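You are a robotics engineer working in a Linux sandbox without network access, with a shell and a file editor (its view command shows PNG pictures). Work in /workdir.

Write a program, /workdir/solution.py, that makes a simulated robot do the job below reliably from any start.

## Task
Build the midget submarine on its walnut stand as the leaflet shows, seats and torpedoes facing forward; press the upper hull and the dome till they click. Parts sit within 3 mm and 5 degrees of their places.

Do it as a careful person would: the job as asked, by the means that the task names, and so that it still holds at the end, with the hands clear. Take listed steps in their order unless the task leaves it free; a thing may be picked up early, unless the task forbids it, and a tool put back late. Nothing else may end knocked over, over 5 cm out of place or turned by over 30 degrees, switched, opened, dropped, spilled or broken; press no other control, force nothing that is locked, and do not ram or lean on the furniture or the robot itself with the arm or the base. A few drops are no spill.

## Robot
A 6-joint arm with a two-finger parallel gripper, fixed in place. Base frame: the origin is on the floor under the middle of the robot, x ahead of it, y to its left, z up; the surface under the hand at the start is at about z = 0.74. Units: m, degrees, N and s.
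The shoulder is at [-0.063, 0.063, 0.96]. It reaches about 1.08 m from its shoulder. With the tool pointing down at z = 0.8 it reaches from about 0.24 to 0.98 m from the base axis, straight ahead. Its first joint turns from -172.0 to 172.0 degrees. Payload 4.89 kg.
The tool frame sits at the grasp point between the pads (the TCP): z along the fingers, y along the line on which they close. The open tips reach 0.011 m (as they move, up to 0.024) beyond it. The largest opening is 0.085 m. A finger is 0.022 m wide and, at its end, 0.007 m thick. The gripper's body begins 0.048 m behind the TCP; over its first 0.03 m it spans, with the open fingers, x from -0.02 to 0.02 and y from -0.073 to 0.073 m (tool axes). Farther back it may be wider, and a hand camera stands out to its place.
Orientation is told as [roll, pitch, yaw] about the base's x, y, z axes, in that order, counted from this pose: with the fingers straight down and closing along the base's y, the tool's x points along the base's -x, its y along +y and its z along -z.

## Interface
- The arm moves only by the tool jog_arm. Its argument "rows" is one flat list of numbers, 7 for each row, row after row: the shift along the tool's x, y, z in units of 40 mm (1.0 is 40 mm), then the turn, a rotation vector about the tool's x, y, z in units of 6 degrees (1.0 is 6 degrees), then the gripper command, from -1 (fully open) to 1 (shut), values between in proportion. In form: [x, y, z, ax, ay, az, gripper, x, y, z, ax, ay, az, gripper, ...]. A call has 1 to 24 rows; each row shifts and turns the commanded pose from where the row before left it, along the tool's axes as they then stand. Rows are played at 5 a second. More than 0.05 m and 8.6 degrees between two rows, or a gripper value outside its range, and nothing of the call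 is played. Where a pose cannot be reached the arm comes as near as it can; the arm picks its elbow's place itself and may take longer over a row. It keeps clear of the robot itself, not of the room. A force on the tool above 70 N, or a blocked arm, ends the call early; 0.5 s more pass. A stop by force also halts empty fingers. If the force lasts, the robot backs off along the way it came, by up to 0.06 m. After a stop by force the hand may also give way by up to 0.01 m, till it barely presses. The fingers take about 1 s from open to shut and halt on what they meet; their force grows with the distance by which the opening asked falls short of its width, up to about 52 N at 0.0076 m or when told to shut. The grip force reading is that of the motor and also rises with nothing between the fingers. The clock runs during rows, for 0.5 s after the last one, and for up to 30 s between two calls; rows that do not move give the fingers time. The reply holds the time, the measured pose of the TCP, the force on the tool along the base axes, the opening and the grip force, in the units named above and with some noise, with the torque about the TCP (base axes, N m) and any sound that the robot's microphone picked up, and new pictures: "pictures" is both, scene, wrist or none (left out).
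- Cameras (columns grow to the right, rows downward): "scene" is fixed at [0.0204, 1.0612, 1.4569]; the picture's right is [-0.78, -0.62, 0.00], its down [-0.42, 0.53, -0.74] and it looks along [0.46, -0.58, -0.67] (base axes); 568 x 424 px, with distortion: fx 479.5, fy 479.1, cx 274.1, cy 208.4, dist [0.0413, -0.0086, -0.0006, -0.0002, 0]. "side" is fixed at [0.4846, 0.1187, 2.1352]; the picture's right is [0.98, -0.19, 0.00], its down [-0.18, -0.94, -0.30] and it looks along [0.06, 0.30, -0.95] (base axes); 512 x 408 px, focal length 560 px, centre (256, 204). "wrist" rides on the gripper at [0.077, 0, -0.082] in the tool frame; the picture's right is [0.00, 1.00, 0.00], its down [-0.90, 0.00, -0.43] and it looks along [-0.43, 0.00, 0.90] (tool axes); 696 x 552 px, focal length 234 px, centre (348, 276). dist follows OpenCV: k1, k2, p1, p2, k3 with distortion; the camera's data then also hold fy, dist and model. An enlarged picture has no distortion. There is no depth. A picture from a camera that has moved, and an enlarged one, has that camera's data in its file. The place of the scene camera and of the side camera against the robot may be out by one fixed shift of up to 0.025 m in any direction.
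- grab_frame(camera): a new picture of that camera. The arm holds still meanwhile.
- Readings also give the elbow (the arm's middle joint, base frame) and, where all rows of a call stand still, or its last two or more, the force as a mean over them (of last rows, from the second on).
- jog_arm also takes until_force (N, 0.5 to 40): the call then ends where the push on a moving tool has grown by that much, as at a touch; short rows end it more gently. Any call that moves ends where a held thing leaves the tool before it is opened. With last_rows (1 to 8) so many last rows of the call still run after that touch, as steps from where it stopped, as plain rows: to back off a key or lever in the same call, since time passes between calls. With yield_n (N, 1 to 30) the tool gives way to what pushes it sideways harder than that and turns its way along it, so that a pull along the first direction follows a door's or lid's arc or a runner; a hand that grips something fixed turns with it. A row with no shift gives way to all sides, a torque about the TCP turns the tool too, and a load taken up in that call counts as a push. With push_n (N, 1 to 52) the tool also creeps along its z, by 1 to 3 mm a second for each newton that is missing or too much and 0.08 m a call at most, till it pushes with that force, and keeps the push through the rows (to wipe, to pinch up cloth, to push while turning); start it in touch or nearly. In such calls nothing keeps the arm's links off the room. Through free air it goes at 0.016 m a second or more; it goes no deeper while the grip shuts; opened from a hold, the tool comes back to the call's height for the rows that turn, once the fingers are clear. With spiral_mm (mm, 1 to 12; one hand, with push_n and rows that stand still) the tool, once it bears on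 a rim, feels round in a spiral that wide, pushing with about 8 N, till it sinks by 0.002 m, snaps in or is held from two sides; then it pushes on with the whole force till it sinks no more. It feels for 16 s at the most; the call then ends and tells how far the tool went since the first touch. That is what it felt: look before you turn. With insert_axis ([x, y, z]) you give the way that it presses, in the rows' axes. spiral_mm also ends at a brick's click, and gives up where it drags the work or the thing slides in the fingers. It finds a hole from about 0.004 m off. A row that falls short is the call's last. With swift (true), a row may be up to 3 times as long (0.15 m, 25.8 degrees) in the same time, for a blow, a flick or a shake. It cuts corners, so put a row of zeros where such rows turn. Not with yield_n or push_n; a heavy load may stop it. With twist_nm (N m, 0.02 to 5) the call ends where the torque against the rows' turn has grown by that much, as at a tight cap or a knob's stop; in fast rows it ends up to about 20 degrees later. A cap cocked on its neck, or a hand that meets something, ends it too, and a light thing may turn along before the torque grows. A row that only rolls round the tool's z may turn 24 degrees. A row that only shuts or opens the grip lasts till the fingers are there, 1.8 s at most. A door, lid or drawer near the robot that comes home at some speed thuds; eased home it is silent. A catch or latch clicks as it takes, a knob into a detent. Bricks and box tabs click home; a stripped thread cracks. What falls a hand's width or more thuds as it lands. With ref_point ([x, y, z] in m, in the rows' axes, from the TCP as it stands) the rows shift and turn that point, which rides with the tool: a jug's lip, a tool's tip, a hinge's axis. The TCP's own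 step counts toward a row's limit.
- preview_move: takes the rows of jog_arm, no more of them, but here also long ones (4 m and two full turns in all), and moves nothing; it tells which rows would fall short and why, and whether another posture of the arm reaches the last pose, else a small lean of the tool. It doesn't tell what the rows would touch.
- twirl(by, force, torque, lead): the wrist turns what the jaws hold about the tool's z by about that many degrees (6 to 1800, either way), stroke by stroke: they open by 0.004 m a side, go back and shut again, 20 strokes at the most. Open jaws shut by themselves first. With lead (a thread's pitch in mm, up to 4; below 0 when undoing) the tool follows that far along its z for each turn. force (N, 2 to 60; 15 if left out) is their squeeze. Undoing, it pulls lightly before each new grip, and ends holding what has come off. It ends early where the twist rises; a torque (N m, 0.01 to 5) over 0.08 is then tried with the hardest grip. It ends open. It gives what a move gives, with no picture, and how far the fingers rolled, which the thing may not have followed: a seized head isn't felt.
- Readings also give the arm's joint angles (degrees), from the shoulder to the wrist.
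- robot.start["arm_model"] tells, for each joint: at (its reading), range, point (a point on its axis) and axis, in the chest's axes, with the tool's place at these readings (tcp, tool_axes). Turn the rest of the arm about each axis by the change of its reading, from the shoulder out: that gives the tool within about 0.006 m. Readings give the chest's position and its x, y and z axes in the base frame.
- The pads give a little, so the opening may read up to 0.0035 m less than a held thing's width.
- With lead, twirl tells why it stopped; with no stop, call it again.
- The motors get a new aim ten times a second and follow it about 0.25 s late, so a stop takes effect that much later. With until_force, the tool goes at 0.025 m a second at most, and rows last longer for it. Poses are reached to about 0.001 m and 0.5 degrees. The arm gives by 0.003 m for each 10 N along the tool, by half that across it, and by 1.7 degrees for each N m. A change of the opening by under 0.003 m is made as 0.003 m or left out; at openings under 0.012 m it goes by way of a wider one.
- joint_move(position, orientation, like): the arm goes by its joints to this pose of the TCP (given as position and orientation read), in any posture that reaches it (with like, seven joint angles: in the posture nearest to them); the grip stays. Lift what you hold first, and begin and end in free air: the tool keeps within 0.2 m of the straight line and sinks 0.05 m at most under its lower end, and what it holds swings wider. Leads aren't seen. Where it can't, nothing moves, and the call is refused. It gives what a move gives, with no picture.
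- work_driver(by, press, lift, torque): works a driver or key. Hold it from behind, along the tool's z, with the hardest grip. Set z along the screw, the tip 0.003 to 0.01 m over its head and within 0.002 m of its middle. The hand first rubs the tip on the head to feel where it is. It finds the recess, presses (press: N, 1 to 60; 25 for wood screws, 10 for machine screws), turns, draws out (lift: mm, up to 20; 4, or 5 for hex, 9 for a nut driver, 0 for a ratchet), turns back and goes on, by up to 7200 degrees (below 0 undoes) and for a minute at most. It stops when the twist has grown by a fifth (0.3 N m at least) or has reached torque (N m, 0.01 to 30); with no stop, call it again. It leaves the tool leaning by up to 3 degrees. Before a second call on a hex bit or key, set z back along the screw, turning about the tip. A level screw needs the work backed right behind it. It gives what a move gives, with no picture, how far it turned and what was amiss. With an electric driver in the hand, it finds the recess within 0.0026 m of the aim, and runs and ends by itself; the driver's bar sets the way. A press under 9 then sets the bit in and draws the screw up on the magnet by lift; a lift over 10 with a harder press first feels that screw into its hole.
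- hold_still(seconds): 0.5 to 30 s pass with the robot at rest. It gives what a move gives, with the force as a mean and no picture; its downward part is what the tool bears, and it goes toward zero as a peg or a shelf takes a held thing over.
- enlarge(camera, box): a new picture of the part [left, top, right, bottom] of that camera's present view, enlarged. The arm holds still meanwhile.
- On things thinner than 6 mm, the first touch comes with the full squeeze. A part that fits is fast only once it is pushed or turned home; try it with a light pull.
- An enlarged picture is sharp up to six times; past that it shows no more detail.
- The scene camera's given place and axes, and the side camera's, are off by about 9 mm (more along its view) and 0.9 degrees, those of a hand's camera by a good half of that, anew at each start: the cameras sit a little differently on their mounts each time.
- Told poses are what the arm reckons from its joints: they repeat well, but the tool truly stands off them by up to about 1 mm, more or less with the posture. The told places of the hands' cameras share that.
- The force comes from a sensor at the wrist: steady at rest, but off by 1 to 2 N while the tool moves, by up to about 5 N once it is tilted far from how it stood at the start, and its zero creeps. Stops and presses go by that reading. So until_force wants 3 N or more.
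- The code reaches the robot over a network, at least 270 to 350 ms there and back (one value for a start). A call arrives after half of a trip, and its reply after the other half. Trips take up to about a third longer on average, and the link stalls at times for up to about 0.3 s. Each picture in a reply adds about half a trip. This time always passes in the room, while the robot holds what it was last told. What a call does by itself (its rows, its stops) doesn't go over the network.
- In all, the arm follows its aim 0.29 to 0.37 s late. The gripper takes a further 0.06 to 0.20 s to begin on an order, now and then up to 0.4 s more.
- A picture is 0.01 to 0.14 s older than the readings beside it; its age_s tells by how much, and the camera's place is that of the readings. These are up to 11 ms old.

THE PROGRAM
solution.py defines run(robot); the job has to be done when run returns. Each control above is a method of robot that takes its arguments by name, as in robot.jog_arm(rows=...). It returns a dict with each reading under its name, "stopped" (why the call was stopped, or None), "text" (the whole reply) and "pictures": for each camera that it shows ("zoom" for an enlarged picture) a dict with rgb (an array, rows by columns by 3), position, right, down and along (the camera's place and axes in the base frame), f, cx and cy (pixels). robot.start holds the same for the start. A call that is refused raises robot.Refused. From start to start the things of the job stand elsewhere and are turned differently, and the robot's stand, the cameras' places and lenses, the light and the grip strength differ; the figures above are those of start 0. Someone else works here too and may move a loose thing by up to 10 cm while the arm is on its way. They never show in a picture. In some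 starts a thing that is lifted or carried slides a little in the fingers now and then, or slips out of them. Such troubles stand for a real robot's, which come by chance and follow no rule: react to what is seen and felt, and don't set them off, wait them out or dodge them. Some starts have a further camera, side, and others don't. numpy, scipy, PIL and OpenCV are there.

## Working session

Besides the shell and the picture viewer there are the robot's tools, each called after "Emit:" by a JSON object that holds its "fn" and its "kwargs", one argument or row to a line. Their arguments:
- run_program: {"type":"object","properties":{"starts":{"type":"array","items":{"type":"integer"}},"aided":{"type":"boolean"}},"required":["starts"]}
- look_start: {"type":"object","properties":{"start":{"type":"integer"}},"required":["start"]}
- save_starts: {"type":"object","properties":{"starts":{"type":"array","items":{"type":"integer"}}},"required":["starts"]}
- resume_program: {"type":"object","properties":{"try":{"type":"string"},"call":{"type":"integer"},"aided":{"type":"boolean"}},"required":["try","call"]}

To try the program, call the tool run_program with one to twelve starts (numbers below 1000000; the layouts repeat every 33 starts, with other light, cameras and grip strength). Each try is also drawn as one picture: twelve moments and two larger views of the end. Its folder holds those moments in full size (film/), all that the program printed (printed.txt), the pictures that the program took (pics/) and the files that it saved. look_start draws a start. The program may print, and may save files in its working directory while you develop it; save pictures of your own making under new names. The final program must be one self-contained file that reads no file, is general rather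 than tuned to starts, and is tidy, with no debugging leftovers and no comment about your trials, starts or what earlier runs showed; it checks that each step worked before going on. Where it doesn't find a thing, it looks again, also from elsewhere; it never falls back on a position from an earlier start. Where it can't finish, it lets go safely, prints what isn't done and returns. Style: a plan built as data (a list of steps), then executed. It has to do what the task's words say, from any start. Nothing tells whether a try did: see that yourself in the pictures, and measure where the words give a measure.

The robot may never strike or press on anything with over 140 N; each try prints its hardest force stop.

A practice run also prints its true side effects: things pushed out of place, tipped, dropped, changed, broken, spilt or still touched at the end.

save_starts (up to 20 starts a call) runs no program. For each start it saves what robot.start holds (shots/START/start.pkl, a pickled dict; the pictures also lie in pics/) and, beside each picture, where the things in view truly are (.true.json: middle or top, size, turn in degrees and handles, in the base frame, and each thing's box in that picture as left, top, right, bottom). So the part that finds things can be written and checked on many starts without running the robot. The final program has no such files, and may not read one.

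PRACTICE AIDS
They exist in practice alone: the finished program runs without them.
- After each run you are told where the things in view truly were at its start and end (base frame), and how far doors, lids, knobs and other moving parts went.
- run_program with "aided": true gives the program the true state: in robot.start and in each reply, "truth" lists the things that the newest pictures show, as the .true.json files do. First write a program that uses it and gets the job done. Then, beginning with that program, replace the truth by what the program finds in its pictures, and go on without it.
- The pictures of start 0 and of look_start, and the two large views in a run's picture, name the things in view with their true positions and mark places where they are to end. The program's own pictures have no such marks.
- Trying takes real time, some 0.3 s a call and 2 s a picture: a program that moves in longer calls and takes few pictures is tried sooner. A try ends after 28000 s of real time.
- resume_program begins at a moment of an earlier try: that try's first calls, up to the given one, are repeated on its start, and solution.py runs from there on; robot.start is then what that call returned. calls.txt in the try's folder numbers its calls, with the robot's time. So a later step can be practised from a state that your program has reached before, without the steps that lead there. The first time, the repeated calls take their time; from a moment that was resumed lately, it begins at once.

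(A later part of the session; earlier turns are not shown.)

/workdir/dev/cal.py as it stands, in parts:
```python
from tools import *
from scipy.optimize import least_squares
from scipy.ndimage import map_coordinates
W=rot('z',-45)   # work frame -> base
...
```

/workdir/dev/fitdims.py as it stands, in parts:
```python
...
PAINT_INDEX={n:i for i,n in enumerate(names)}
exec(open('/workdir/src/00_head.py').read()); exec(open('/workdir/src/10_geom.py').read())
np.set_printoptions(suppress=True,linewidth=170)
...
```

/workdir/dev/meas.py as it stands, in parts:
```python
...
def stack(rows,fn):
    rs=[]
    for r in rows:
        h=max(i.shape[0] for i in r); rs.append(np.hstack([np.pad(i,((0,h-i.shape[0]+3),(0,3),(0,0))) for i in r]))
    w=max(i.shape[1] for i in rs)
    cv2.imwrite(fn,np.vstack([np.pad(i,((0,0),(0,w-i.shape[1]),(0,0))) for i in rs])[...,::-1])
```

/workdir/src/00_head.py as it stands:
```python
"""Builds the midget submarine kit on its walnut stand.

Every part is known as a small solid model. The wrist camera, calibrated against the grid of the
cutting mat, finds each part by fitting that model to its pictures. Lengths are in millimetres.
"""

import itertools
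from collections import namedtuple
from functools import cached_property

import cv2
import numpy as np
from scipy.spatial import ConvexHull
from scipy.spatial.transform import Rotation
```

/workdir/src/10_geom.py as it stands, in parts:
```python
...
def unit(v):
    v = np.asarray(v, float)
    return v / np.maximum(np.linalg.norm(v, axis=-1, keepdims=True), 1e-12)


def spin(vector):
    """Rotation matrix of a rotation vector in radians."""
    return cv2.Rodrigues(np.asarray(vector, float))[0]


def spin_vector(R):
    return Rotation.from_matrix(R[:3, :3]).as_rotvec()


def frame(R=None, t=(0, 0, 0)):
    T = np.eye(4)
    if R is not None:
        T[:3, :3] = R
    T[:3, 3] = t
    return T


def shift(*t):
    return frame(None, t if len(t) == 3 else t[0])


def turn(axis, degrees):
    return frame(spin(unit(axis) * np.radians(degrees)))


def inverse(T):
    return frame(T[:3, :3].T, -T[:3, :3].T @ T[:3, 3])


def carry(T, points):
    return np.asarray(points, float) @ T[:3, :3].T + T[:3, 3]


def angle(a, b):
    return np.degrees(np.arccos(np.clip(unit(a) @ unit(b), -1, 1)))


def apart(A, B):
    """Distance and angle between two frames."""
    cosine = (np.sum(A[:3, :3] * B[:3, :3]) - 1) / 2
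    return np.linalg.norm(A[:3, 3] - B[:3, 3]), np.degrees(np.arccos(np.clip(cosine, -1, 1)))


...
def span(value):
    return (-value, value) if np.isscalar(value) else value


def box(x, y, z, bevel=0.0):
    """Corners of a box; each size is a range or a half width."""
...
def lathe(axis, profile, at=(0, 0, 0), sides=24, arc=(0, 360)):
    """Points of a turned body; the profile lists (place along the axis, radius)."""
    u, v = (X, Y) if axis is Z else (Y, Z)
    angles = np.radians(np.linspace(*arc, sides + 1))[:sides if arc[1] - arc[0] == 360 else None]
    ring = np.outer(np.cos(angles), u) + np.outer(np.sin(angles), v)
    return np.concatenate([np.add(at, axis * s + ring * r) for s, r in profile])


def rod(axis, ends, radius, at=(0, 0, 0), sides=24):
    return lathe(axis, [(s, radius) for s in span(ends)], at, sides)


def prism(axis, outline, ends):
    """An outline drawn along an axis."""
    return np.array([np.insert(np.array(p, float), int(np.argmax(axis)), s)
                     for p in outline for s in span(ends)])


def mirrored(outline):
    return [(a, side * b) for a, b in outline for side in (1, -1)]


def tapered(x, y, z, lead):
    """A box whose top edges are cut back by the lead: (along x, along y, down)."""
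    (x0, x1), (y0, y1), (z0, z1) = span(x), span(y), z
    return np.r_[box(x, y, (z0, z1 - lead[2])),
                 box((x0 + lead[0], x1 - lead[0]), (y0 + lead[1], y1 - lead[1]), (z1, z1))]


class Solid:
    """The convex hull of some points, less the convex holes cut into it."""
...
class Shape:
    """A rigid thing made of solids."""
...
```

View /tmp/a.png

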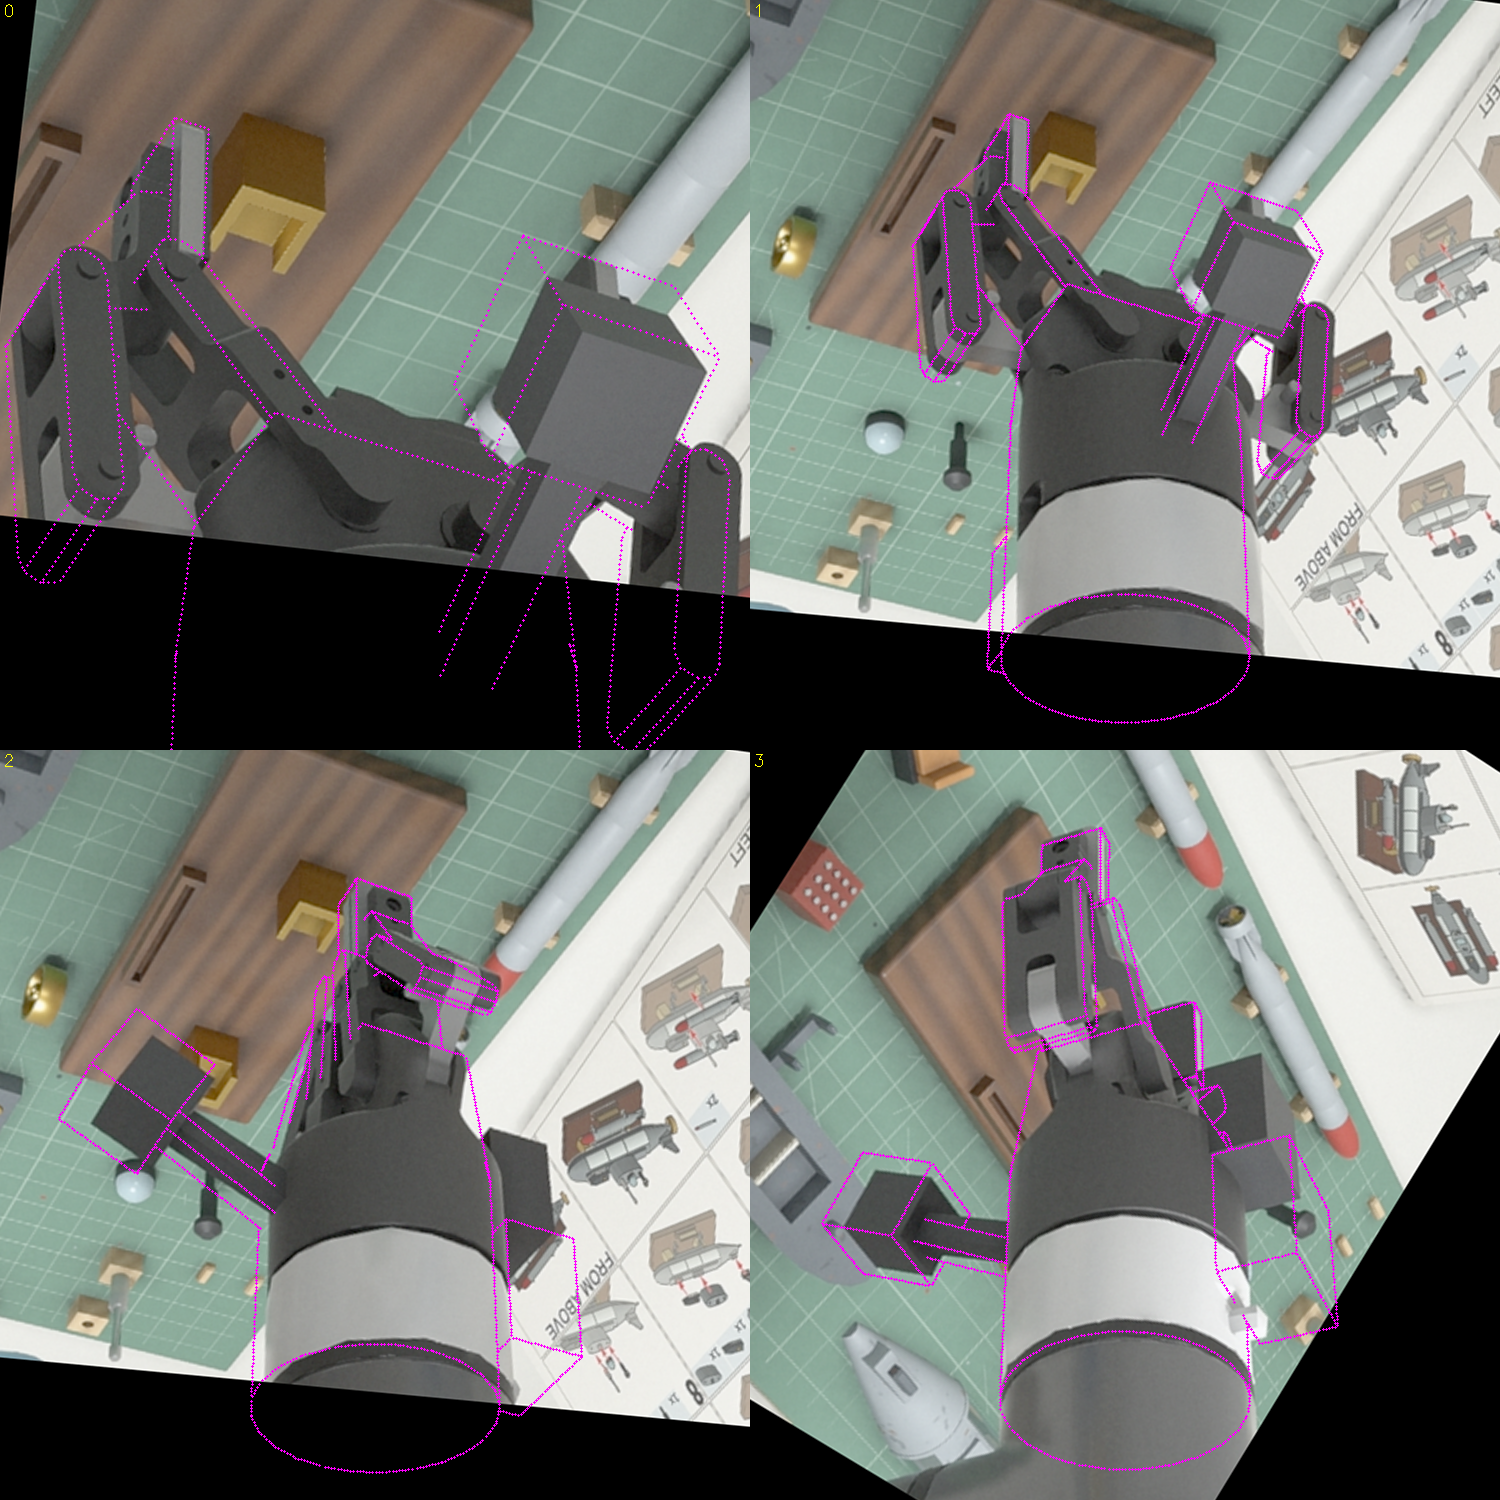

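```bash
cd /workdir; cat > src/20_kit.py <<'E'


# ---------------------------------------------------------------- the kit

PAINTS = ("mat table cork red blue green black orange cream brass steel sky grey slate "
          "walnut wood glass").split()
PAINT_INDEX = {name: k for k, name in enumerate(PAINTS)}
SIDES = (1, -1)
MAT = (380.0, 180.0, 10.0)  # half length, half width, thickness
GRID = 20.0
POCKET_FLOOR = -12.0
CRADLE_Y = 47.0
HULL = [(-165, 5.2), (-110, 19.5), (-85.5, 24), (110, 24), (130, 22), (148, 17), (160, 10), (165, 3)]


def pocket_block(half_length, height, paint):
    """The foot by which a fitting stands in the lower hull."""
    return Solid(np.r_[box(half_length, 12.6, (1, height)), box(half_length - 0.8, 11.8, (0, 0))], paint)


def battery():
    yield pocket_block(13.6, 24.4, "red")
    for x, y in itertools.product((-9, -3, 3, 9), (-7, 0, 7)):
        yield Solid(rod(Z, (24.4, 26.8), 1.42, (x, y, 0), 8), "steel")


def motor():
    yield pocket_block(11.6, 13.4, "blue")
    yield Solid(lathe(X, [(-10.55, 9.44), (-9.1, 10.55), (9.1, 10.55), (10.55, 9.44)], (0, 0, 18.55)), "blue")
    for side in SIDES:
        yield Solid(rod(X, 1.1, 10.9, (6 * side, 0, 18.55)), "steel")


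def engine():
    yield pocket_block(17.6, 22.3, "green")
    yield Solid(box(16.3, 6.24, (20, 27.7), 1), "green")
    for x in np.arange(-12.5, 13, 5):
        yield Solid(rod(Z, (27.7, 29.8), 1.47, (x, 0, 0), 8), "steel")
        for side in SIDES:
            pipe = np.array([(6.24, 26.9), (10.55, 23.6), (10.55, 22.3), (9.35, 22.3), (6.24, 25.7)])
            yield Solid(prism(X, pipe * (side, 1), (x - 0.65, x + 0.65)), "brass")


def seat():
    yield pocket_block(10.55, 15.6, "black")
    yield Solid(box((-7.1, 9.8), 10.55, (15.3, 20.05), 1.4), "orange")
    yield Solid(box((-10.85, -5.85), 10.45, (15.3, 28.8), 1.4), "orange")


def bulkhead():
    yield Solid(np.r_[box(2.15, 12.6, (1, 12.35)), box(1.35, 11.8, (0, 0))], "cream")
    yield Solid(rod(X, 2.15, 19.5, (0, 0, 12.35), 10, (0, 180)), "cream")


def mast():
    yield Solid(lathe(Z, [(0, 2.3), (1, 2.85), (13.9, 2.85)], sides=16), "black")
    yield Solid(rod(Z, (13.9, 36), 4.92), "black")
    yield Solid(lathe(Z, [(36, 8), (40, 8), (44, 4)]), "black")


def periscope():
    yield Solid(lathe(Z, [(0, 2.3), (1, 2.85), (13.9, 2.85)], sides=16), "steel")
    yield Solid(lathe(Z, [(13.9, 5.48), (34.5, 5.48), (36, 4.55)]), "steel")
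    yield Solid(rod(Z, (36, 62), 2.48, sides=16), "steel")
    yield Solid(lathe(Z, [(62, 3.6), (68.5, 3.6), (70, 2.6)], sides=16), "steel")


def dome():
    yield Solid(rod(Z, (0, 9), 10.9, sides=32), "black", [rod(Z, (-0.1, 7), 7.4)])
    yield Solid(lathe(Z, [(9, 10.87), (14.1, 9.55), (17.9, 6.2), (20.85, 1.9)], sides=32), "sky")


def fin():
    yield Solid(box(14, 6.45, (0, 10.7)), "grey", [box(9.5, 3.5, (-0.1, 7.5))])
    yield Solid(prism(Y, [(-14, 10.7), (14, 10.7), (-2.9, 33.7), (-14, 33.7)], 1.86), "grey")


def propeller():
    yield Solid(rod(X, 6, 14.9, sides=32), "brass", [rod(X, 6.1, 12.9, sides=32)])
    yield Solid(rod(X, 6, 4.7, sides=16), "brass", [rod(X, 6.1, 2.8, sides=16)])


def tower():
    plan = mirrored([(-40.4, 4.3), (-28, 12), (-8, 15), (24, 15), (37.1, 9.9), (42, 3)])
    holes = [rod(Z, (17.5, 32), 3.4, (28 * side, 0, 0), 16) for side in SIDES]
    yield Solid(prism(Z, plan, (0, 31.85)), "grey", holes + [box(20.5, 5.5, (-0.1, 7.5))])
    yield Solid(lathe(Z, [(31.85, 6.95), (36.6, 6.95), (38, 6)]), "slate")


def casing():
    plan = mirrored([(-30.85, 8.93), (9, 8.93), (30.85, 1.9)])
    yield Solid(prism(Z, plan, (0, 12.6)), "slate", [box(15.5, 4.5, (-0.1, 7.5))])
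    yield Solid(rod(Z, (12.6, 12.9), 3.6, (-14.5, 0, 0), 16), "brass")


def nameplate():
    yield Solid(box(35.05, 1.83, (0, 21.9)), "brass")


def torpedo():
    yield Solid(lathe(X, [(-92.5, 1.5), (-66.8, 7.15), (-52.6, 9.08), (65.8, 9.08)]), "grey")
    yield Solid(lathe(X, [(65.8, 9.08), (80.6, 8.94), (89.2, 8.03), (96.3, 6.03), (101.3, 2.8)]), "red")
    yield Solid(rod(X, (-99.6, -92.5), 9.05), "grey")


def lower_hull():
    yield Solid(lathe(X, HULL, sides=12, arc=(180, 360)), "slate", [box((-83, 108), 13, (POCKET_FLOOR, 0.1))])
    yield Solid(box((-60, 80), 7.6, (-34, -20)), "slate")
    yield Solid(rod(X, (-180, -164), 2, (0, 0, -2.1), 12), "steel")
    for x in (-100, 125):
        yield Solid(lathe(Z, [(0, 3), (5.5, 3), (7, 2)], (x, 0, 0), 12), "slate")
    for x in (-57.5, -18.5, -10.5, 14.5, 39.5, 47.5, 78.5):
        yield Solid(tapered((x - 1.5, x + 1.5), 13, (POCKET_FLOOR, 0), (0.75, 0, 1.2)), "cream")
    for x in (-40, 60):
        yield Solid(box((x - 3, x + 3), 59.4, (-28, -24.4)), "slate")
        yield Solid(box((x - 3, x + 3), 19.4, (-24.4, -14)), "slate")
        for y in np.outer(SIDES, (CRADLE_Y - 10.95, CRADLE_Y + 10.95)).ravel():
            yield Solid(tapered((x - 3, x + 3), (y - 1.5, y + 1.5), (-24.4, -13.75), (0.8, 0.8, 1.5)), "slate")


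def upper_hull():
    def shell(profile, paint):
        return Solid(lathe(X, profile, sides=12, arc=(0, 180)), paint)

    yield shell(HULL[:3] + [(-82.8, 24)], "grey")
    yield shell([(108.3, 24)] + HULL[3:], "grey")
    yield shell([(-82.8, 23.7), (108.3, 23.7)], "glass")
    for x in (-14.3, 43.6):
        yield shell([(x - 1.6, 24.6), (x + 1.6, 24.6)], "grey")
    yield Solid(prism(X, [(-12, 20.9), (12, 20.9), (-6.2, 23.3), (6.2, 23.3), (0, 24.1)], (-82.8, 108.3)), "grey")
    yield Solid(box((-70, 122), 9, (20, 26.8)), "grey")
    yield Solid(box((-151.8, -118.4), 5.6, (3, 18)), "grey")
    for x, y, z in (((-8, 32), 5, (26.8, 33.8)), ((75, 105), 4, (26.8, 33.8)), ((-144, -126), 2.9, (18, 25))):
        yield Solid(tapered(x, y, z, (1, 1, 1.3)), "slate")


def stand():
    yield Solid(box(125, (-22, 85), (0, 17.5), 2), "walnut")
    yield Solid(box(39.8, (-18.3, -6.3), (17.5, 22.8)), "walnut", [box(36.3, (-14.85, -9.75), (17.4, 23))])
    for pillar in ((-66, -40.3), (60.1, 85.9)):
        yield Solid(box(pillar, (28.1, 51.9), (17.5, 45.8)), "brass", [box((-60.4, 80.4), (31.6, 48.4), (37.8, 46))])


def tip_depth(opening):
    """How far the finger tips reach beyond the TCP."""
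    return np.sqrt(57.5 ** 2 - (opening / 2 - 5.7) ** 2) - 33


CAMERA_MOUNT = frame(np.array([(0, 1, 0), (-0.903, 0, -0.4297), (-0.4297, 0, 0.903)]).T, (76.9, 0, -82.2))


@lru_cache(maxsize=None)
def gripper(opening):
    """The hand in the tool's frame; its first two solids are the pads."""
    def pivot(y, z, radius=5.0):
        return [(y + radius * np.cos(a), z + radius * np.sin(a)) for a in np.arange(8) * np.pi / 4]

    y, tip = opening / 2, tip_depth(opening)
    crank = 0.508 - np.arcsin((y - 5.7) / 57.5)
    knuckle = pivot(30.6 + 32.1 * np.cos(crank), -83.5 + 32.1 * np.sin(crank))
    inner, outer = pivot(y + 7.5, tip - 44.5), pivot(y + 25.5, tip - 51)
    links = [([(y, tip), (y + 7.5, tip), (y, tip - 37.5), (y + 7.5, tip - 37.5)], 11),
             ([(y + 7.5, tip - 8), (y + 12.5, tip - 9), (y + 13.5, tip - 19)] + inner + outer, 7.5),
             (outer + knuckle, 13.5), (inner + pivot(13.2, -77.5, 6), 17.5)]
    bodies = [prism(X, np.array(outline) * (side, 1), half) for outline, half in links for side in SIDES]
    bodies += [rod(Z, (-290, -105), 40, sides=12), np.r_[rod(Z, (-105, -105), 38, sides=12), box(19, 30, (-64, -64))],
               box((-60, -33), 17, (-123, -78)), carry(CAMERA_MOUNT, box(17, 17, (-30, -8))),
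               prism(Y, [(30, -122), (30, -138), (85, -92), (85, -108)], 8)]
    return Shape(Solid(points, "black") for points in bodies)
E
python - <<'E'
import re
p='/workdir/src/10_geom.py'; s=open(p).read()
s=s.replace('''def rod(axis, ends, radius, at=(0, 0, 0), sides=24):
    return lathe(axis, [(s, radius) for s in span(ends)], at, sides)''','''def rod(axis, ends, radius, at=(0, 0, 0), sides=24, arc=(0, 360)):
    return lathe(axis, [(s, radius) for s in span(ends)], at, sides, arc)''')
open(p,'w').write(s)
p='/workdir/src/00_head.py'; s=open(p).read()
s=s.replace('import cached_property','import cached_property, lru_cache').replace('from scipy.spatial import ConvexHull','from scipy.optimize import least_squares\nfrom scipy.spatial import ConvexHull')
open(p,'w').write(s)
E
cat > src/30_arm.py <<'E'


# ---------------------------------------------------------------- the arm

DOWN = np.diag([-1.0, 1.0, -1.0])
FULL_OPENING = 85.0
ROWS_PER_CALL = 24


class Trouble(Exception):
    """Something that keeps the present step from going on as planned."""


class Linkage:
    """The arm's geometry in the posture that it starts in."""

    def __init__(self, start):
        model = start["arm_model"]
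        joints = [k for k, axis in enumerate(model["axis"]) if any(axis)]
        axis = np.array(model["axis"])[joints]
        *point, tcp = 1000 * (np.r_[np.array(model["point"])[joints], [model["tcp"]]] + start["chest position"])
        self.limits = np.array(model["range"])[joints]
        self.shoulder = point[0]
        self.side = (point[4] - point[0]) @ axis[1]
        self.upper, self.fore = (np.linalg.norm(np.cross(point[k + 1] - point[k], axis[1])) for k in (1, 2))
        self.wrist = (point[4] - point[5]) @ axis[4]
        self.hand = (tcp - point[4]) @ axis[5]

    def solve(self, poses):
        """For a stack of tool poses: joint angles, reach to spare and the middles of the wrist's housings."""
        x, y, z, tcp = np.moveaxis(poses[:, :3], 2, 0)
        hub = tcp - self.hand * z
        flat = (hub - self.shoulder)[:, :2]
        radius = np.maximum(np.linalg.norm(flat, axis=1), self.side + 1)
        base = np.arctan2(flat[:, 1], flat[:, 0]) - np.arcsin(self.side / radius)
        ahead = np.c_[np.cos(base), np.sin(base), 0 * base]
        left = np.cross(Z, ahead)
        back = unit(np.cross(left, z))
        knee = hub + self.wrist * back
        out, up = np.sum((knee - self.shoulder) * ahead, 1), knee[:, 2] - self.shoulder[2]
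        stretch = np.hypot(out, up)
        cosine = (stretch ** 2 - self.upper ** 2 - self.fore ** 2) / (2 * self.upper * self.fore)
        elbow = np.arccos(np.clip(cosine, -1, 1))
        lift = np.arctan2(out, up) - np.arctan2(self.fore * np.sin(elbow), self.upper + self.fore * np.cos(elbow))
        slant = np.arctan2(-np.sum(back * ahead, 1), -back[:, 2])
        angles = np.degrees(np.c_[base, lift, elbow, lift + elbow + np.pi / 2 - slant,
                                  np.arccos(np.clip(np.sum(z * left, 1), -1, 1)),
                                  np.arctan2(-np.sum(back * y, 1), np.sum(back * x, 1))])
        return angles, self.upper + self.fore - stretch, np.stack([hub, knee, knee - 0.95 * self.side * left], 1)

    def reaches(self, poses, spare=4.0):
        angles, slack, _ = self.solve(poses)
        within = ((angles > self.limits[:, 0] + 4) & (angles < self.limits[:, 1] - 4)).all(1)
        return within & (slack > spare) & (np.abs(angles[:, 4] - 90) < 72)

    def blend(self, A, B, shares):
        """Poses on the straight line from A to B that turn the way the wrist's joints do."""
        a, b = self.solve(np.array([A, B]))[0]
        poses = []
        for share in shares:
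            base, lift, elbow, bend, yaw, roll = a + (b - a) * share
            pose = (turn(Z, base) @ turn(Y, lift + elbow - bend) @ turn(X, 90 - yaw)
                    @ frame(DOWN) @ turn(Z, roll))
            pose[:3, 3] = A[:3, 3] + (B[:3, 3] - A[:3, 3]) * share
            poses.append(pose)
        return poses


class Arm:
    """Moves the tool through poses and keeps the newest readings."""

    def __init__(self, robot):
        self.robot, self.linkage = robot, Linkage(robot.start)
        self.note(robot.start)
        self.asked = self.opening

    def note(self, reply):
        R = Rotation.from_euler("xyz", reply["orientation"], degrees=True).as_matrix() @ DOWN
        self.pose = frame(R, 1000 * np.array(reply["position"]))
        self.opening = 1000 * reply["opening"]
        self.force = np.array(reply["wrist_force"])
        self.reply = reply
        return reply

    def line(self, A, B, step=45.0, degrees=8.0):
        """The poses after A on the way to B, a row apart."""
        a, b = self.linkage.solve(np.array([A, B]))[0]
        count = max(1, int(np.ceil(max(apart(A, B)[0] / step, np.abs(b - a)[4:].max() / degrees))))
        while True:
            poses = self.linkage.blend(A, B, np.arange(1, count + 1) / count)
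            if max(apart(P, Q)[1] for P, Q in zip([A] + poses, poses)) <= degrees:
                return poses
            count += 1

    def play(self, poses, rest=0, **options):
        """Sends poses as rows, each told from the one before."""
        poses = [self.pose, *poses]
        poses += poses[-1:] * rest
        grip = float(np.clip(1 - 2 * self.asked / FULL_OPENING, -1, 1))
        steps = [inverse(A) @ B for A, B in zip(poses, poses[1:])]
        rows = [[*step[:3, 3] / 40, *np.degrees(spin_vector(step)) / 6, grip] for step in steps]
        for first in range(0, len(rows), ROWS_PER_CALL):
            chunk = np.ravel(rows[first:first + ROWS_PER_CALL]).tolist()
            if self.note(self.robot.jog_arm(rows=chunk, **options))["stopped"]:
                break
        return self.reply

    def move(self, *goals, step=45.0, rest=1):
        """Goes through free air, from goal to goal."""
        poses = [self.pose]
        for goal in goals:
            poses += self.line(poses[-1], goal, step)
        stopped = self.play(poses[1:], rest)["stopped"]
        distance, degrees = apart(self.pose, goals[-1])
        if stopped or distance > 8 or degrees > 3:
            raise Trouble(stopped or "the arm fell short of its aim")
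E
cat > build.sh <<'E'
#!/bin/bash
# concatenates src into dev/sol.py (for development) 
cd /workdir; cat src/*.py > dev/sol.py
E
chmod +x build.sh; ./build.sh; cat > /tmp/g.py <<'E'
import sys,pickle,time; sys.path.insert(0,'/workdir/dev')
from sol import *
np.set_printoptions(suppress=True,precision=2,linewidth=160)
s=pickle.load(open('/workdir/shots/17/start.pkl','rb'))
class R: start=s
a=Arm(R); L=a.linkage; print(vars(L)); print(L.solve(a.pose[None]),s['joint angles'])
rng=np.random.default_rng(0)
for i in range(5):
    B=shift(500,400,900)@frame(spin(rng.normal(size=3)*.4))@frame(DOWN)@turn(Z,rng.uniform(-180,180))
    print(apart(L.blend(a.pose,B,[1])[0],B),len(a.line(a.pose,B)),L.solve(B[None])[0])
t=time.time()
for f in (battery,motor,engine,seat,bulkhead,mast,periscope,dome,fin,propeller,tower,casing,nameplate,torpedo,lower_hull,upper_hull,stand): Shape(f())
print(time.time()-t); t=time.time(); gripper(30); print(time.time()-t)
E
python /tmp/g.py
```

```text
{'limits': array([[-170.,  170.],
       [ -95.,  112.],
       [   2.,  164.],
       [ -66.,  273.],
       [-170.,  170.],
       [-175.,  175.]]), 'shoulder': array([ 60. ,   0. , 959.9]), 'side': np.float64(134.01233000000002), 'upper': np.float64(424.9942516557942), 'fore': np.float64(392.0438412853581), 'wrist': np.float64(99.9769099999999), 'hand': np.float64(242.10991000000013)}
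(array([[82.35, 14.5 , 85.27, 99.77, 90.  , 82.35]]), array([215.56]), array([[[   6.1 ,  605.3 , 1304.81],
        [  -7.21,  506.21, 1304.81],
        [ 118.97,  489.26, 1304.81]]])) [82.4, 14.5, 0.0, 85.3, 99.8, 90.0, 82.3]
(np.float64(0.0), np.float64(0.0)) 31 [[  28.59   19.43  105.77  129.05   88.42 -160.09]]
(np.float64(0.0), np.float64(0.0)) 13 [[ 32.95  26.77  91.38 106.52  98.96  86.44]]
(np.float64(0.0), np.float64(0.0)) 26 [[  41.83   24.1   107.08  138.74  122.32 -124.68]]
(np.float64(0.0), np.float64(1.7075472925031877e-06)) 16 [[ 41.05  46.31  63.95  64.43 120.08 -31.95]]
(np.float64(0.0), np.float64(0.0)) 13 [[ 35.15  22.71 100.96 123.61 104.41  -2.16]]
0.06467103958129883
0.005918979644775391
```

```bash
cd /workdir; cat > src/40_camera.py <<'E'


# ---------------------------------------------------------------- the camera

TABLE_HEIGHT = 740.0


class View:
    """A picture with the pose of the camera that took it."""

    def __init__(self, picture, pose=None, tool=None, opening=None):
        self.rgb, self.f = picture["rgb"], picture["f"]
        self.centre = np.array([picture["cx"], picture["cy"]]) - 0.5
        self.size = np.array(self.rgb.shape[1::-1])
        self.tool, self.opening = tool, opening
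        axes = np.array([picture["right"], picture["down"], picture["along"]]).T
        self.pose = frame(axes, 1000 * np.array(picture["position"])) if pose is None else pose

    @property
    def eye(self):
        return self.pose[:3, 3]

    def project(self, points):
        local = (points - self.eye) @ self.pose[:3, :3]
        return local[..., :2] / np.maximum(local[..., 2:], 1.0) * self.f + self.centre

    def shows(self, pixels, margin=1):
        return ((pixels >= margin) & (pixels <= self.size - 1 - margin)).all(-1)

    def rays(self, pixels):
        slopes = (pixels - self.centre) / self.f
        return unit(np.concatenate([slopes, np.ones_like(slopes[..., :1])], -1) @ self.pose[:3, :3].T)

    def on_level(self, pixels, height):
        rays = self.rays(pixels)
        return self.eye + rays * ((height - self.eye[2]) / np.minimum(rays[..., 2:], -1e-3))

    @cached_property
    def greenness(self):
        """Where the picture has the hue of the cutting mat."""
        red, green, blue = np.moveaxis(np.log(cv2.blur(self.rgb, (3, 3)) + np.float32(6)), 2, 0)
        return (2 * green - red - blue > 0.22) & (green - red > 0.1) & (green - blue > 0.02) & (blue - red > -0.1)


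def sample(image, pixels):
    """An image's values at any array of pixel places."""
    flat = pixels.reshape(-1, 2).astype(np.float32)
    padded = np.zeros((len(flat) // 1024 + 1, 1024, 2), np.float32)
    padded.reshape(-1, 2)[:len(flat)] = flat
    values = cv2.remap(image, padded, None, cv2.INTER_LINEAR, borderMode=cv2.BORDER_REPLICATE)
    return values.reshape(-1, *image.shape[2:])[:len(flat)].reshape(*pixels.shape[:-1], *image.shape[2:])


class Camera:
    """The wrist camera."""

    def __init__(self, arm):
        self.arm, self.mount = arm, CAMERA_MOUNT
        self.lens = View(arm.robot.start["pictures"]["wrist"])

    def stance(self, target, heading, slant, distance, rise=20.0):
        """The tool pose that shows a target from a heading, this far above the picture's middle."""
        bearing = turn(Z, heading)
        sight = carry(bearing @ turn(Y, -slant), -Z)
        lean = angle(CAMERA_MOUNT[:3, 2], Z)
        pose = bearing @ turn(Y, lean - slant - rise) @ frame(DOWN)
        pose[:3, 3] = target - sight * distance - pose[:3, :3] @ self.mount[:3, 3]
        return pose

    def shoot(self, corner=(0, 0), zoom=1.0):
        """A picture of a part of the present view, enlarged."""
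        size = np.round(self.lens.size / zoom)
        corner = np.clip(np.round(corner), 0, self.lens.size - size)
        reply = self.arm.robot.enlarge(camera="wrist", box=[int(v) for v in (*corner, *(corner + size))])
        return View(reply["pictures"]["zoom"], self.arm.pose @ self.mount, self.arm.pose, self.arm.opening)

    def frame_up(self, points, most=6.0):
        """A picture enlarged as far as still shows these points."""
        self.lens.pose = self.arm.pose @ self.mount
        pixels = np.clip(self.lens.project(points), 0, self.lens.size)
        zoom = np.clip((self.lens.size / (np.ptp(pixels, axis=0) + 8)).min(), 1, most)
        return self.shoot((pixels.min(0) + pixels.max(0) - self.lens.size / zoom) / 2, zoom)


def mat_rim(view):
    """Pixels along the rim of the mat's green."""
    mask = cv2.morphologyEx(view.greenness.astype(np.uint8), cv2.MORPH_OPEN, np.ones((3, 3)))
    mask = cv2.morphologyEx(mask, cv2.MORPH_CLOSE, np.ones((5, 5)))
    contours = cv2.findContours(mask, cv2.RETR_EXTERNAL, cv2.CHAIN_APPROX_NONE)[0]
    largest = max(map(cv2.contourArea, contours), default=0)
    kept = [c[:, 0] for c in contours if cv2.contourArea(c) > max(0.15 * largest, 200)]
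    return np.concatenate(kept).astype(float) if kept else np.zeros((0, 2))


def rough_mat(views):
    """The mat's frame to a few centimetres: where its rectangle covers the most green."""
    height, cell = TABLE_HEIGHT + MAT[2], 10.0
    ground = np.stack(np.meshgrid(np.arange(-600, 1400, cell), np.arange(-1300, 1300, cell), [height]), -1)[:, :, 0]
    votes = np.zeros(ground.shape[:2], np.float32)
    for view in views:
        pixels = view.project(ground)
        votes += view.shows(pixels) * (sample(view.greenness.astype(np.float32), pixels) - 0.1)
    offsets = np.stack(np.meshgrid(*[np.arange(-430, 431, cell)] * 2, [0]), -1)[:, :, 0]
    trials = []
    for yaw in range(0, 180, 3):
        inside = (np.abs(carry(turn(Z, -yaw), offsets)[..., :2]) <= MAT[:2]).all(-1)
        cover = cv2.filter2D(votes, -1, (inside / inside.sum()).astype(np.float32))
        trials.append((cover.max(), shift(ground.reshape(-1, 3)[cover.argmax()]) @ turn(Z, yaw)))
    cover, mat = max(trials, key=lambda trial: trial[0])
    if cover < 0.15:
        raise Trouble("the mat is not in sight")
    return mat if mat[:2, 1] @ mat[:2, 3] > 0 else mat @ turn(Z, 180)


def grid_marks(view, mat, reach):
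    """Pixels on the mat's grid lines, with the axis across each line and its place on that axis."""
    spots = np.array([(axis, place, along) for axis in (0, 1) for place in np.arange(GRID - MAT[axis], MAT[axis], GRID)
                      for along in np.arange(GRID / 2 - MAT[1 - axis], MAT[1 - axis], GRID)])
    across, along = np.eye(3)[spots[:, 0].astype(int)], np.eye(3)[1 - spots[:, 0].astype(int)]
    middles = across * spots[:, 1:2] + along * spots[:, 2:]
    world = carry(mat, middles)
    seen = view.shows(view.project(world), 20) & (np.linalg.norm(world - view.eye, axis=1) < 0.8 * view.f)
    spots, across, along, middles = spots[seen], across[seen], along[seen], middles[seen]
    steps = np.arange(-reach - 1.5, reach + 1.51, 0.1)
    pixels = view.project(carry(mat, middles[:, None, None] + across[:, None, None] * steps[:, None, None]
                                + along[:, None, None] * np.arange(-4, 4.1)[:, None]))
    light = sample(cv2.GaussianBlur(np.log(view.rgb.mean(2, dtype=np.float32) + 8), (0, 0), 0.9), pixels).mean(2)
    green = sample(view.greenness.astype(np.float32), pixels).mean((1, 2))
    ridge = light[:, 15:-15] - (light[:, :-30] + light[:, 30:]) / 2
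    rows, best = np.arange(len(ridge)), ridge.argmax(1)
    clear = (light[rows, best + 15] - np.maximum(light[rows, best], light[rows, best + 30]) > 0.03) & (green > 0.7)
    marks = view.project(carry(mat, middles + across * steps[best + 15, None]))
    return marks[clear], spots[clear, 0].astype(int), spots[clear, 1]


def calibrate(wide, close, mat):
    """The camera's true mount and the mat's frame, from the mat's rim and then from its grid."""
    def unpack(x):
        mount = CAMERA_MOUNT @ frame(spin(x[:3] / 100), x[3:6])
        for view in wide + close:
            view.pose = view.tool @ mount
        return mount, mat @ shift(x[6:9]) @ turn(Z, x[9] / 5)

    def on_mat(view, pixels, guess):
        return carry(inverse(guess), view.on_level(pixels, guess[2, 3]))[:, :2]

    def rim_errors(x):
        guess = unpack(x)[1]
        return np.concatenate([(np.abs(on_mat(view, rim, guess)) - MAT[:2]).max(1) for view, rim in zip(wide, rims)]
                              + [x[:6] / 3])

    def grid_errors(x):
        guess = unpack(x)[1]
        return np.concatenate([on_mat(view, pixels, guess)[np.arange(len(axis)), axis] - place
                               for view, (pixels, axis, place) in zip(close, marks)])

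    rims = [rim[view.shows(rim, 3)][::2] for view, rim in ((view, mat_rim(view)) for view in wide)]
    x = np.zeros(10)
    for scale in (20, 6, 2, 1):
        x = least_squares(rim_errors, x, loss="arctan" if scale < 10 else "cauchy", f_scale=scale).x
    for reach in (6, 3, 1.5):
        guess = unpack(x)[1]
        marks = [grid_marks(view, guess, reach) for view in close]
        x = least_squares(grid_errors, x, loss="cauchy", f_scale=reach / 5).x
    errors = np.abs(grid_errors(x))
    if len(errors) < 300 or np.median(errors) > 0.4:
        raise Trouble("the camera could not be calibrated on the mat")
    return unpack(x)
E
./build.sh; cat > /tmp/g.py <<'E'
import sys,pickle,time; sys.path.insert(0,'/workdir/dev')
from sol import *
np.set_printoptions(suppress=True,precision=1,linewidth=160)
for k in range(33):
    s=pickle.load(open(f'/workdir/shots/{k}/start.pkl','rb')); t=time.time()
    o=[]
    for names in (('wrist','scene'),('wrist','scene','side')):
        m=rough_mat([View(s['pictures'][n]) for n in names]); o+=[(m[0,3]-m[1,3])/2**.5,(m[0,3]+m[1,3])/2**.5,np.degrees(np.arctan2(m[1,0],m[0,0]))]
    print(k,np.array(o),round(time.time()-t,1))
E
python /tmp/g.py
```

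```text
0 [  7.1 784.9 -45.    7.1 784.9 -45. ] 0.4
1 [ 21.2 728.3 -45.   21.2 728.3 -45. ] 0.4
2 [ 91.9 700.  -45.   99.  707.1 -45. ] 0.4
3 [  0.  777.8 -42.    7.1 799.  -45. ] 0.4
4 [ 14.1 721.2 -45.   14.1 721.2 -45. ] 0.4
5 [  7.1 714.2 -45.    7.1 714.2 -45. ] 0.4
6 [-35.4 728.3 -45.  -42.4 735.4 -45. ] 0.4
7 [  0.  608.1 -45.    7.1 615.2 -45. ] 0.4
8 [-49.5 629.3 -45.  -49.5 629.3 -45. ] 0.4
9 [ 77.8 770.7 -45.   56.6 777.8 -45. ] 0.4
10 [  7.1 728.3 -45.   14.1 721.2 -45. ] 0.4
11 [-28.3 721.2 -45.  -35.4 728.3 -45. ] 0.4
12 [ 63.6 770.7 -45.   70.7 777.8 -45. ] 0.4
13 [-28.3 678.8 -45.  -42.4 678.8 -45. ] 0.4
14 [-35.4 728.3 -45.  -35.4 714.2 -45. ] 0.4
15 [ 35.4 770.7 -45.   28.3 777.8 -45. ] 0.4
16 [ 84.9 636.4 -45.   63.6 629.3 -45. ] 0.4
17 [  7.1 629.3 -45.    7.1 629.3 -45. ] 0.4
18 [ 56.6 678.8 -45.   49.5 685.9 -45. ] 0.4
19 [120.2 728.3 -45.  127.3 735.4 -45. ] 0.4
20 [-35.4 601.  -45.  -35.4 615.2 -42. ] 0.4
21 [106.1 728.3 -45.  106.1 728.3 -45. ] 0.4
22 [ 35.4 671.8 -45.   49.5 685.9 -45. ] 0.4
23 [-42.4 678.8 -45.  -35.4 685.9 -45. ] 0.4
24 [  7.1 629.3 -45.   21.2 629.3 -45. ] 0.4
25 [-77.8 728.3 -45.  -91.9 728.3 -45. ] 0.4
26 [-35.4 728.3 -45.  -49.5 728.3 -45. ] 0.4
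27 [ 42.4 678.8 -45.   56.6 678.8 -45. ] 0.4
28 [ 63.6 770.7 -45.   56.6 763.7 -45. ] 0.4
29 [ 35.4 671.8 -45.   63.6 671.8 -45. ] 0.4
30 [-42.4 777.8 -45.  -42.4 777.8 -45. ] 0.4
31 [  7.1 685.9 -45.    7.1 685.9 -45. ] 0.4
32 [ 77.8 784.9 -45.   70.7 777.8 -45. ] 0.4
```

```bash
cd /workdir; cat > solution.py <<'E'
import sys,pickle,time; sys.path.insert(0,'/workdir/dev')
from sol import *
np.set_printoptions(suppress=True,precision=2,linewidth=160)
def pack(v): return dict(png=cv2.imencode('.jpg',v.rgb,[cv2.IMWRITE_JPEG_QUALITY,98,cv2.IMWRITE_JPEG_SAMPLING_FACTOR,cv2.IMWRITE_JPEG_SAMPLING_FACTOR_444])[1],f=v.f,centre=v.centre,tool=v.tool,opening=v.opening)
def run(robot):
    arm=Arm(robot); cam=Camera(arm)
    mat=rough_mat([View(p) for p in robot.start['pictures'].values()])
    ahead=np.degrees(np.arctan2(mat[1,1],mat[0,1]))
    wide=[];close=[]
    for spot,heading,slant,rise in (((-200,-20),-70,35,20),((-150,0),0,35,25),((0,-60),0,-5,5),((150,0),30,15,10),((200,-20),80,35,20)):
        target=carry(mat,(*spot,0)); pose=cam.stance(target,ahead+heading,slant,270,rise)
        if not arm.linkage.reaches(pose[None])[0]: print('unreach',spot)
        arm.move(pose); p0=arm.pose
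        wide.append(cam.shoot()); close.append(cam.shoot((174,30),2))
        arm.play([],1); print('settle',np.array(apart(p0,arm.pose)),np.array(apart(pose,arm.pose)))
    log=dict(wide=[pack(v) for v in wide],close=[pack(v) for v in close],rough=mat); pickle.dump(log,open('log.pkl','wb'))
    t=time.process_time()
    try:
        cam.mount,mat=calibrate(wide,close,mat)
    except Trouble as e: print(e)
    d=inverse(CAMERA_MOUNT)@cam.mount
    print('cal',np.degrees(spin_vector(d)),d[:3,3],mat[:3,3],np.degrees(spin_vector(mat)),time.process_time()-t)
    views=[]
    for v,slant0,us in ((-70,25,(400,200,0,-200,-400)),(130,5,(-400,-200,0,200,400))):
        for u in us:
            target=carry(mat,(u,v,0))
            for slant in range(slant0,60,5):
                pose=cam.stance(target,ahead,slant,265,25)
                if arm.linkage.reaches(pose[None],10)[0]: break
            arm.move(pose)
            views+=[cam.shoot((x,15),2) for x in ((0,348) if abs(u)<300 else (174,0 if u>0 else 348))]
    log.update(views=[pack(v) for v in views],mat=mat,mount=cam.mount); pickle.dump(log,open('log.pkl','wb'))
    print(arm.reply['time_s'])
E
```

```text
(no output)
```

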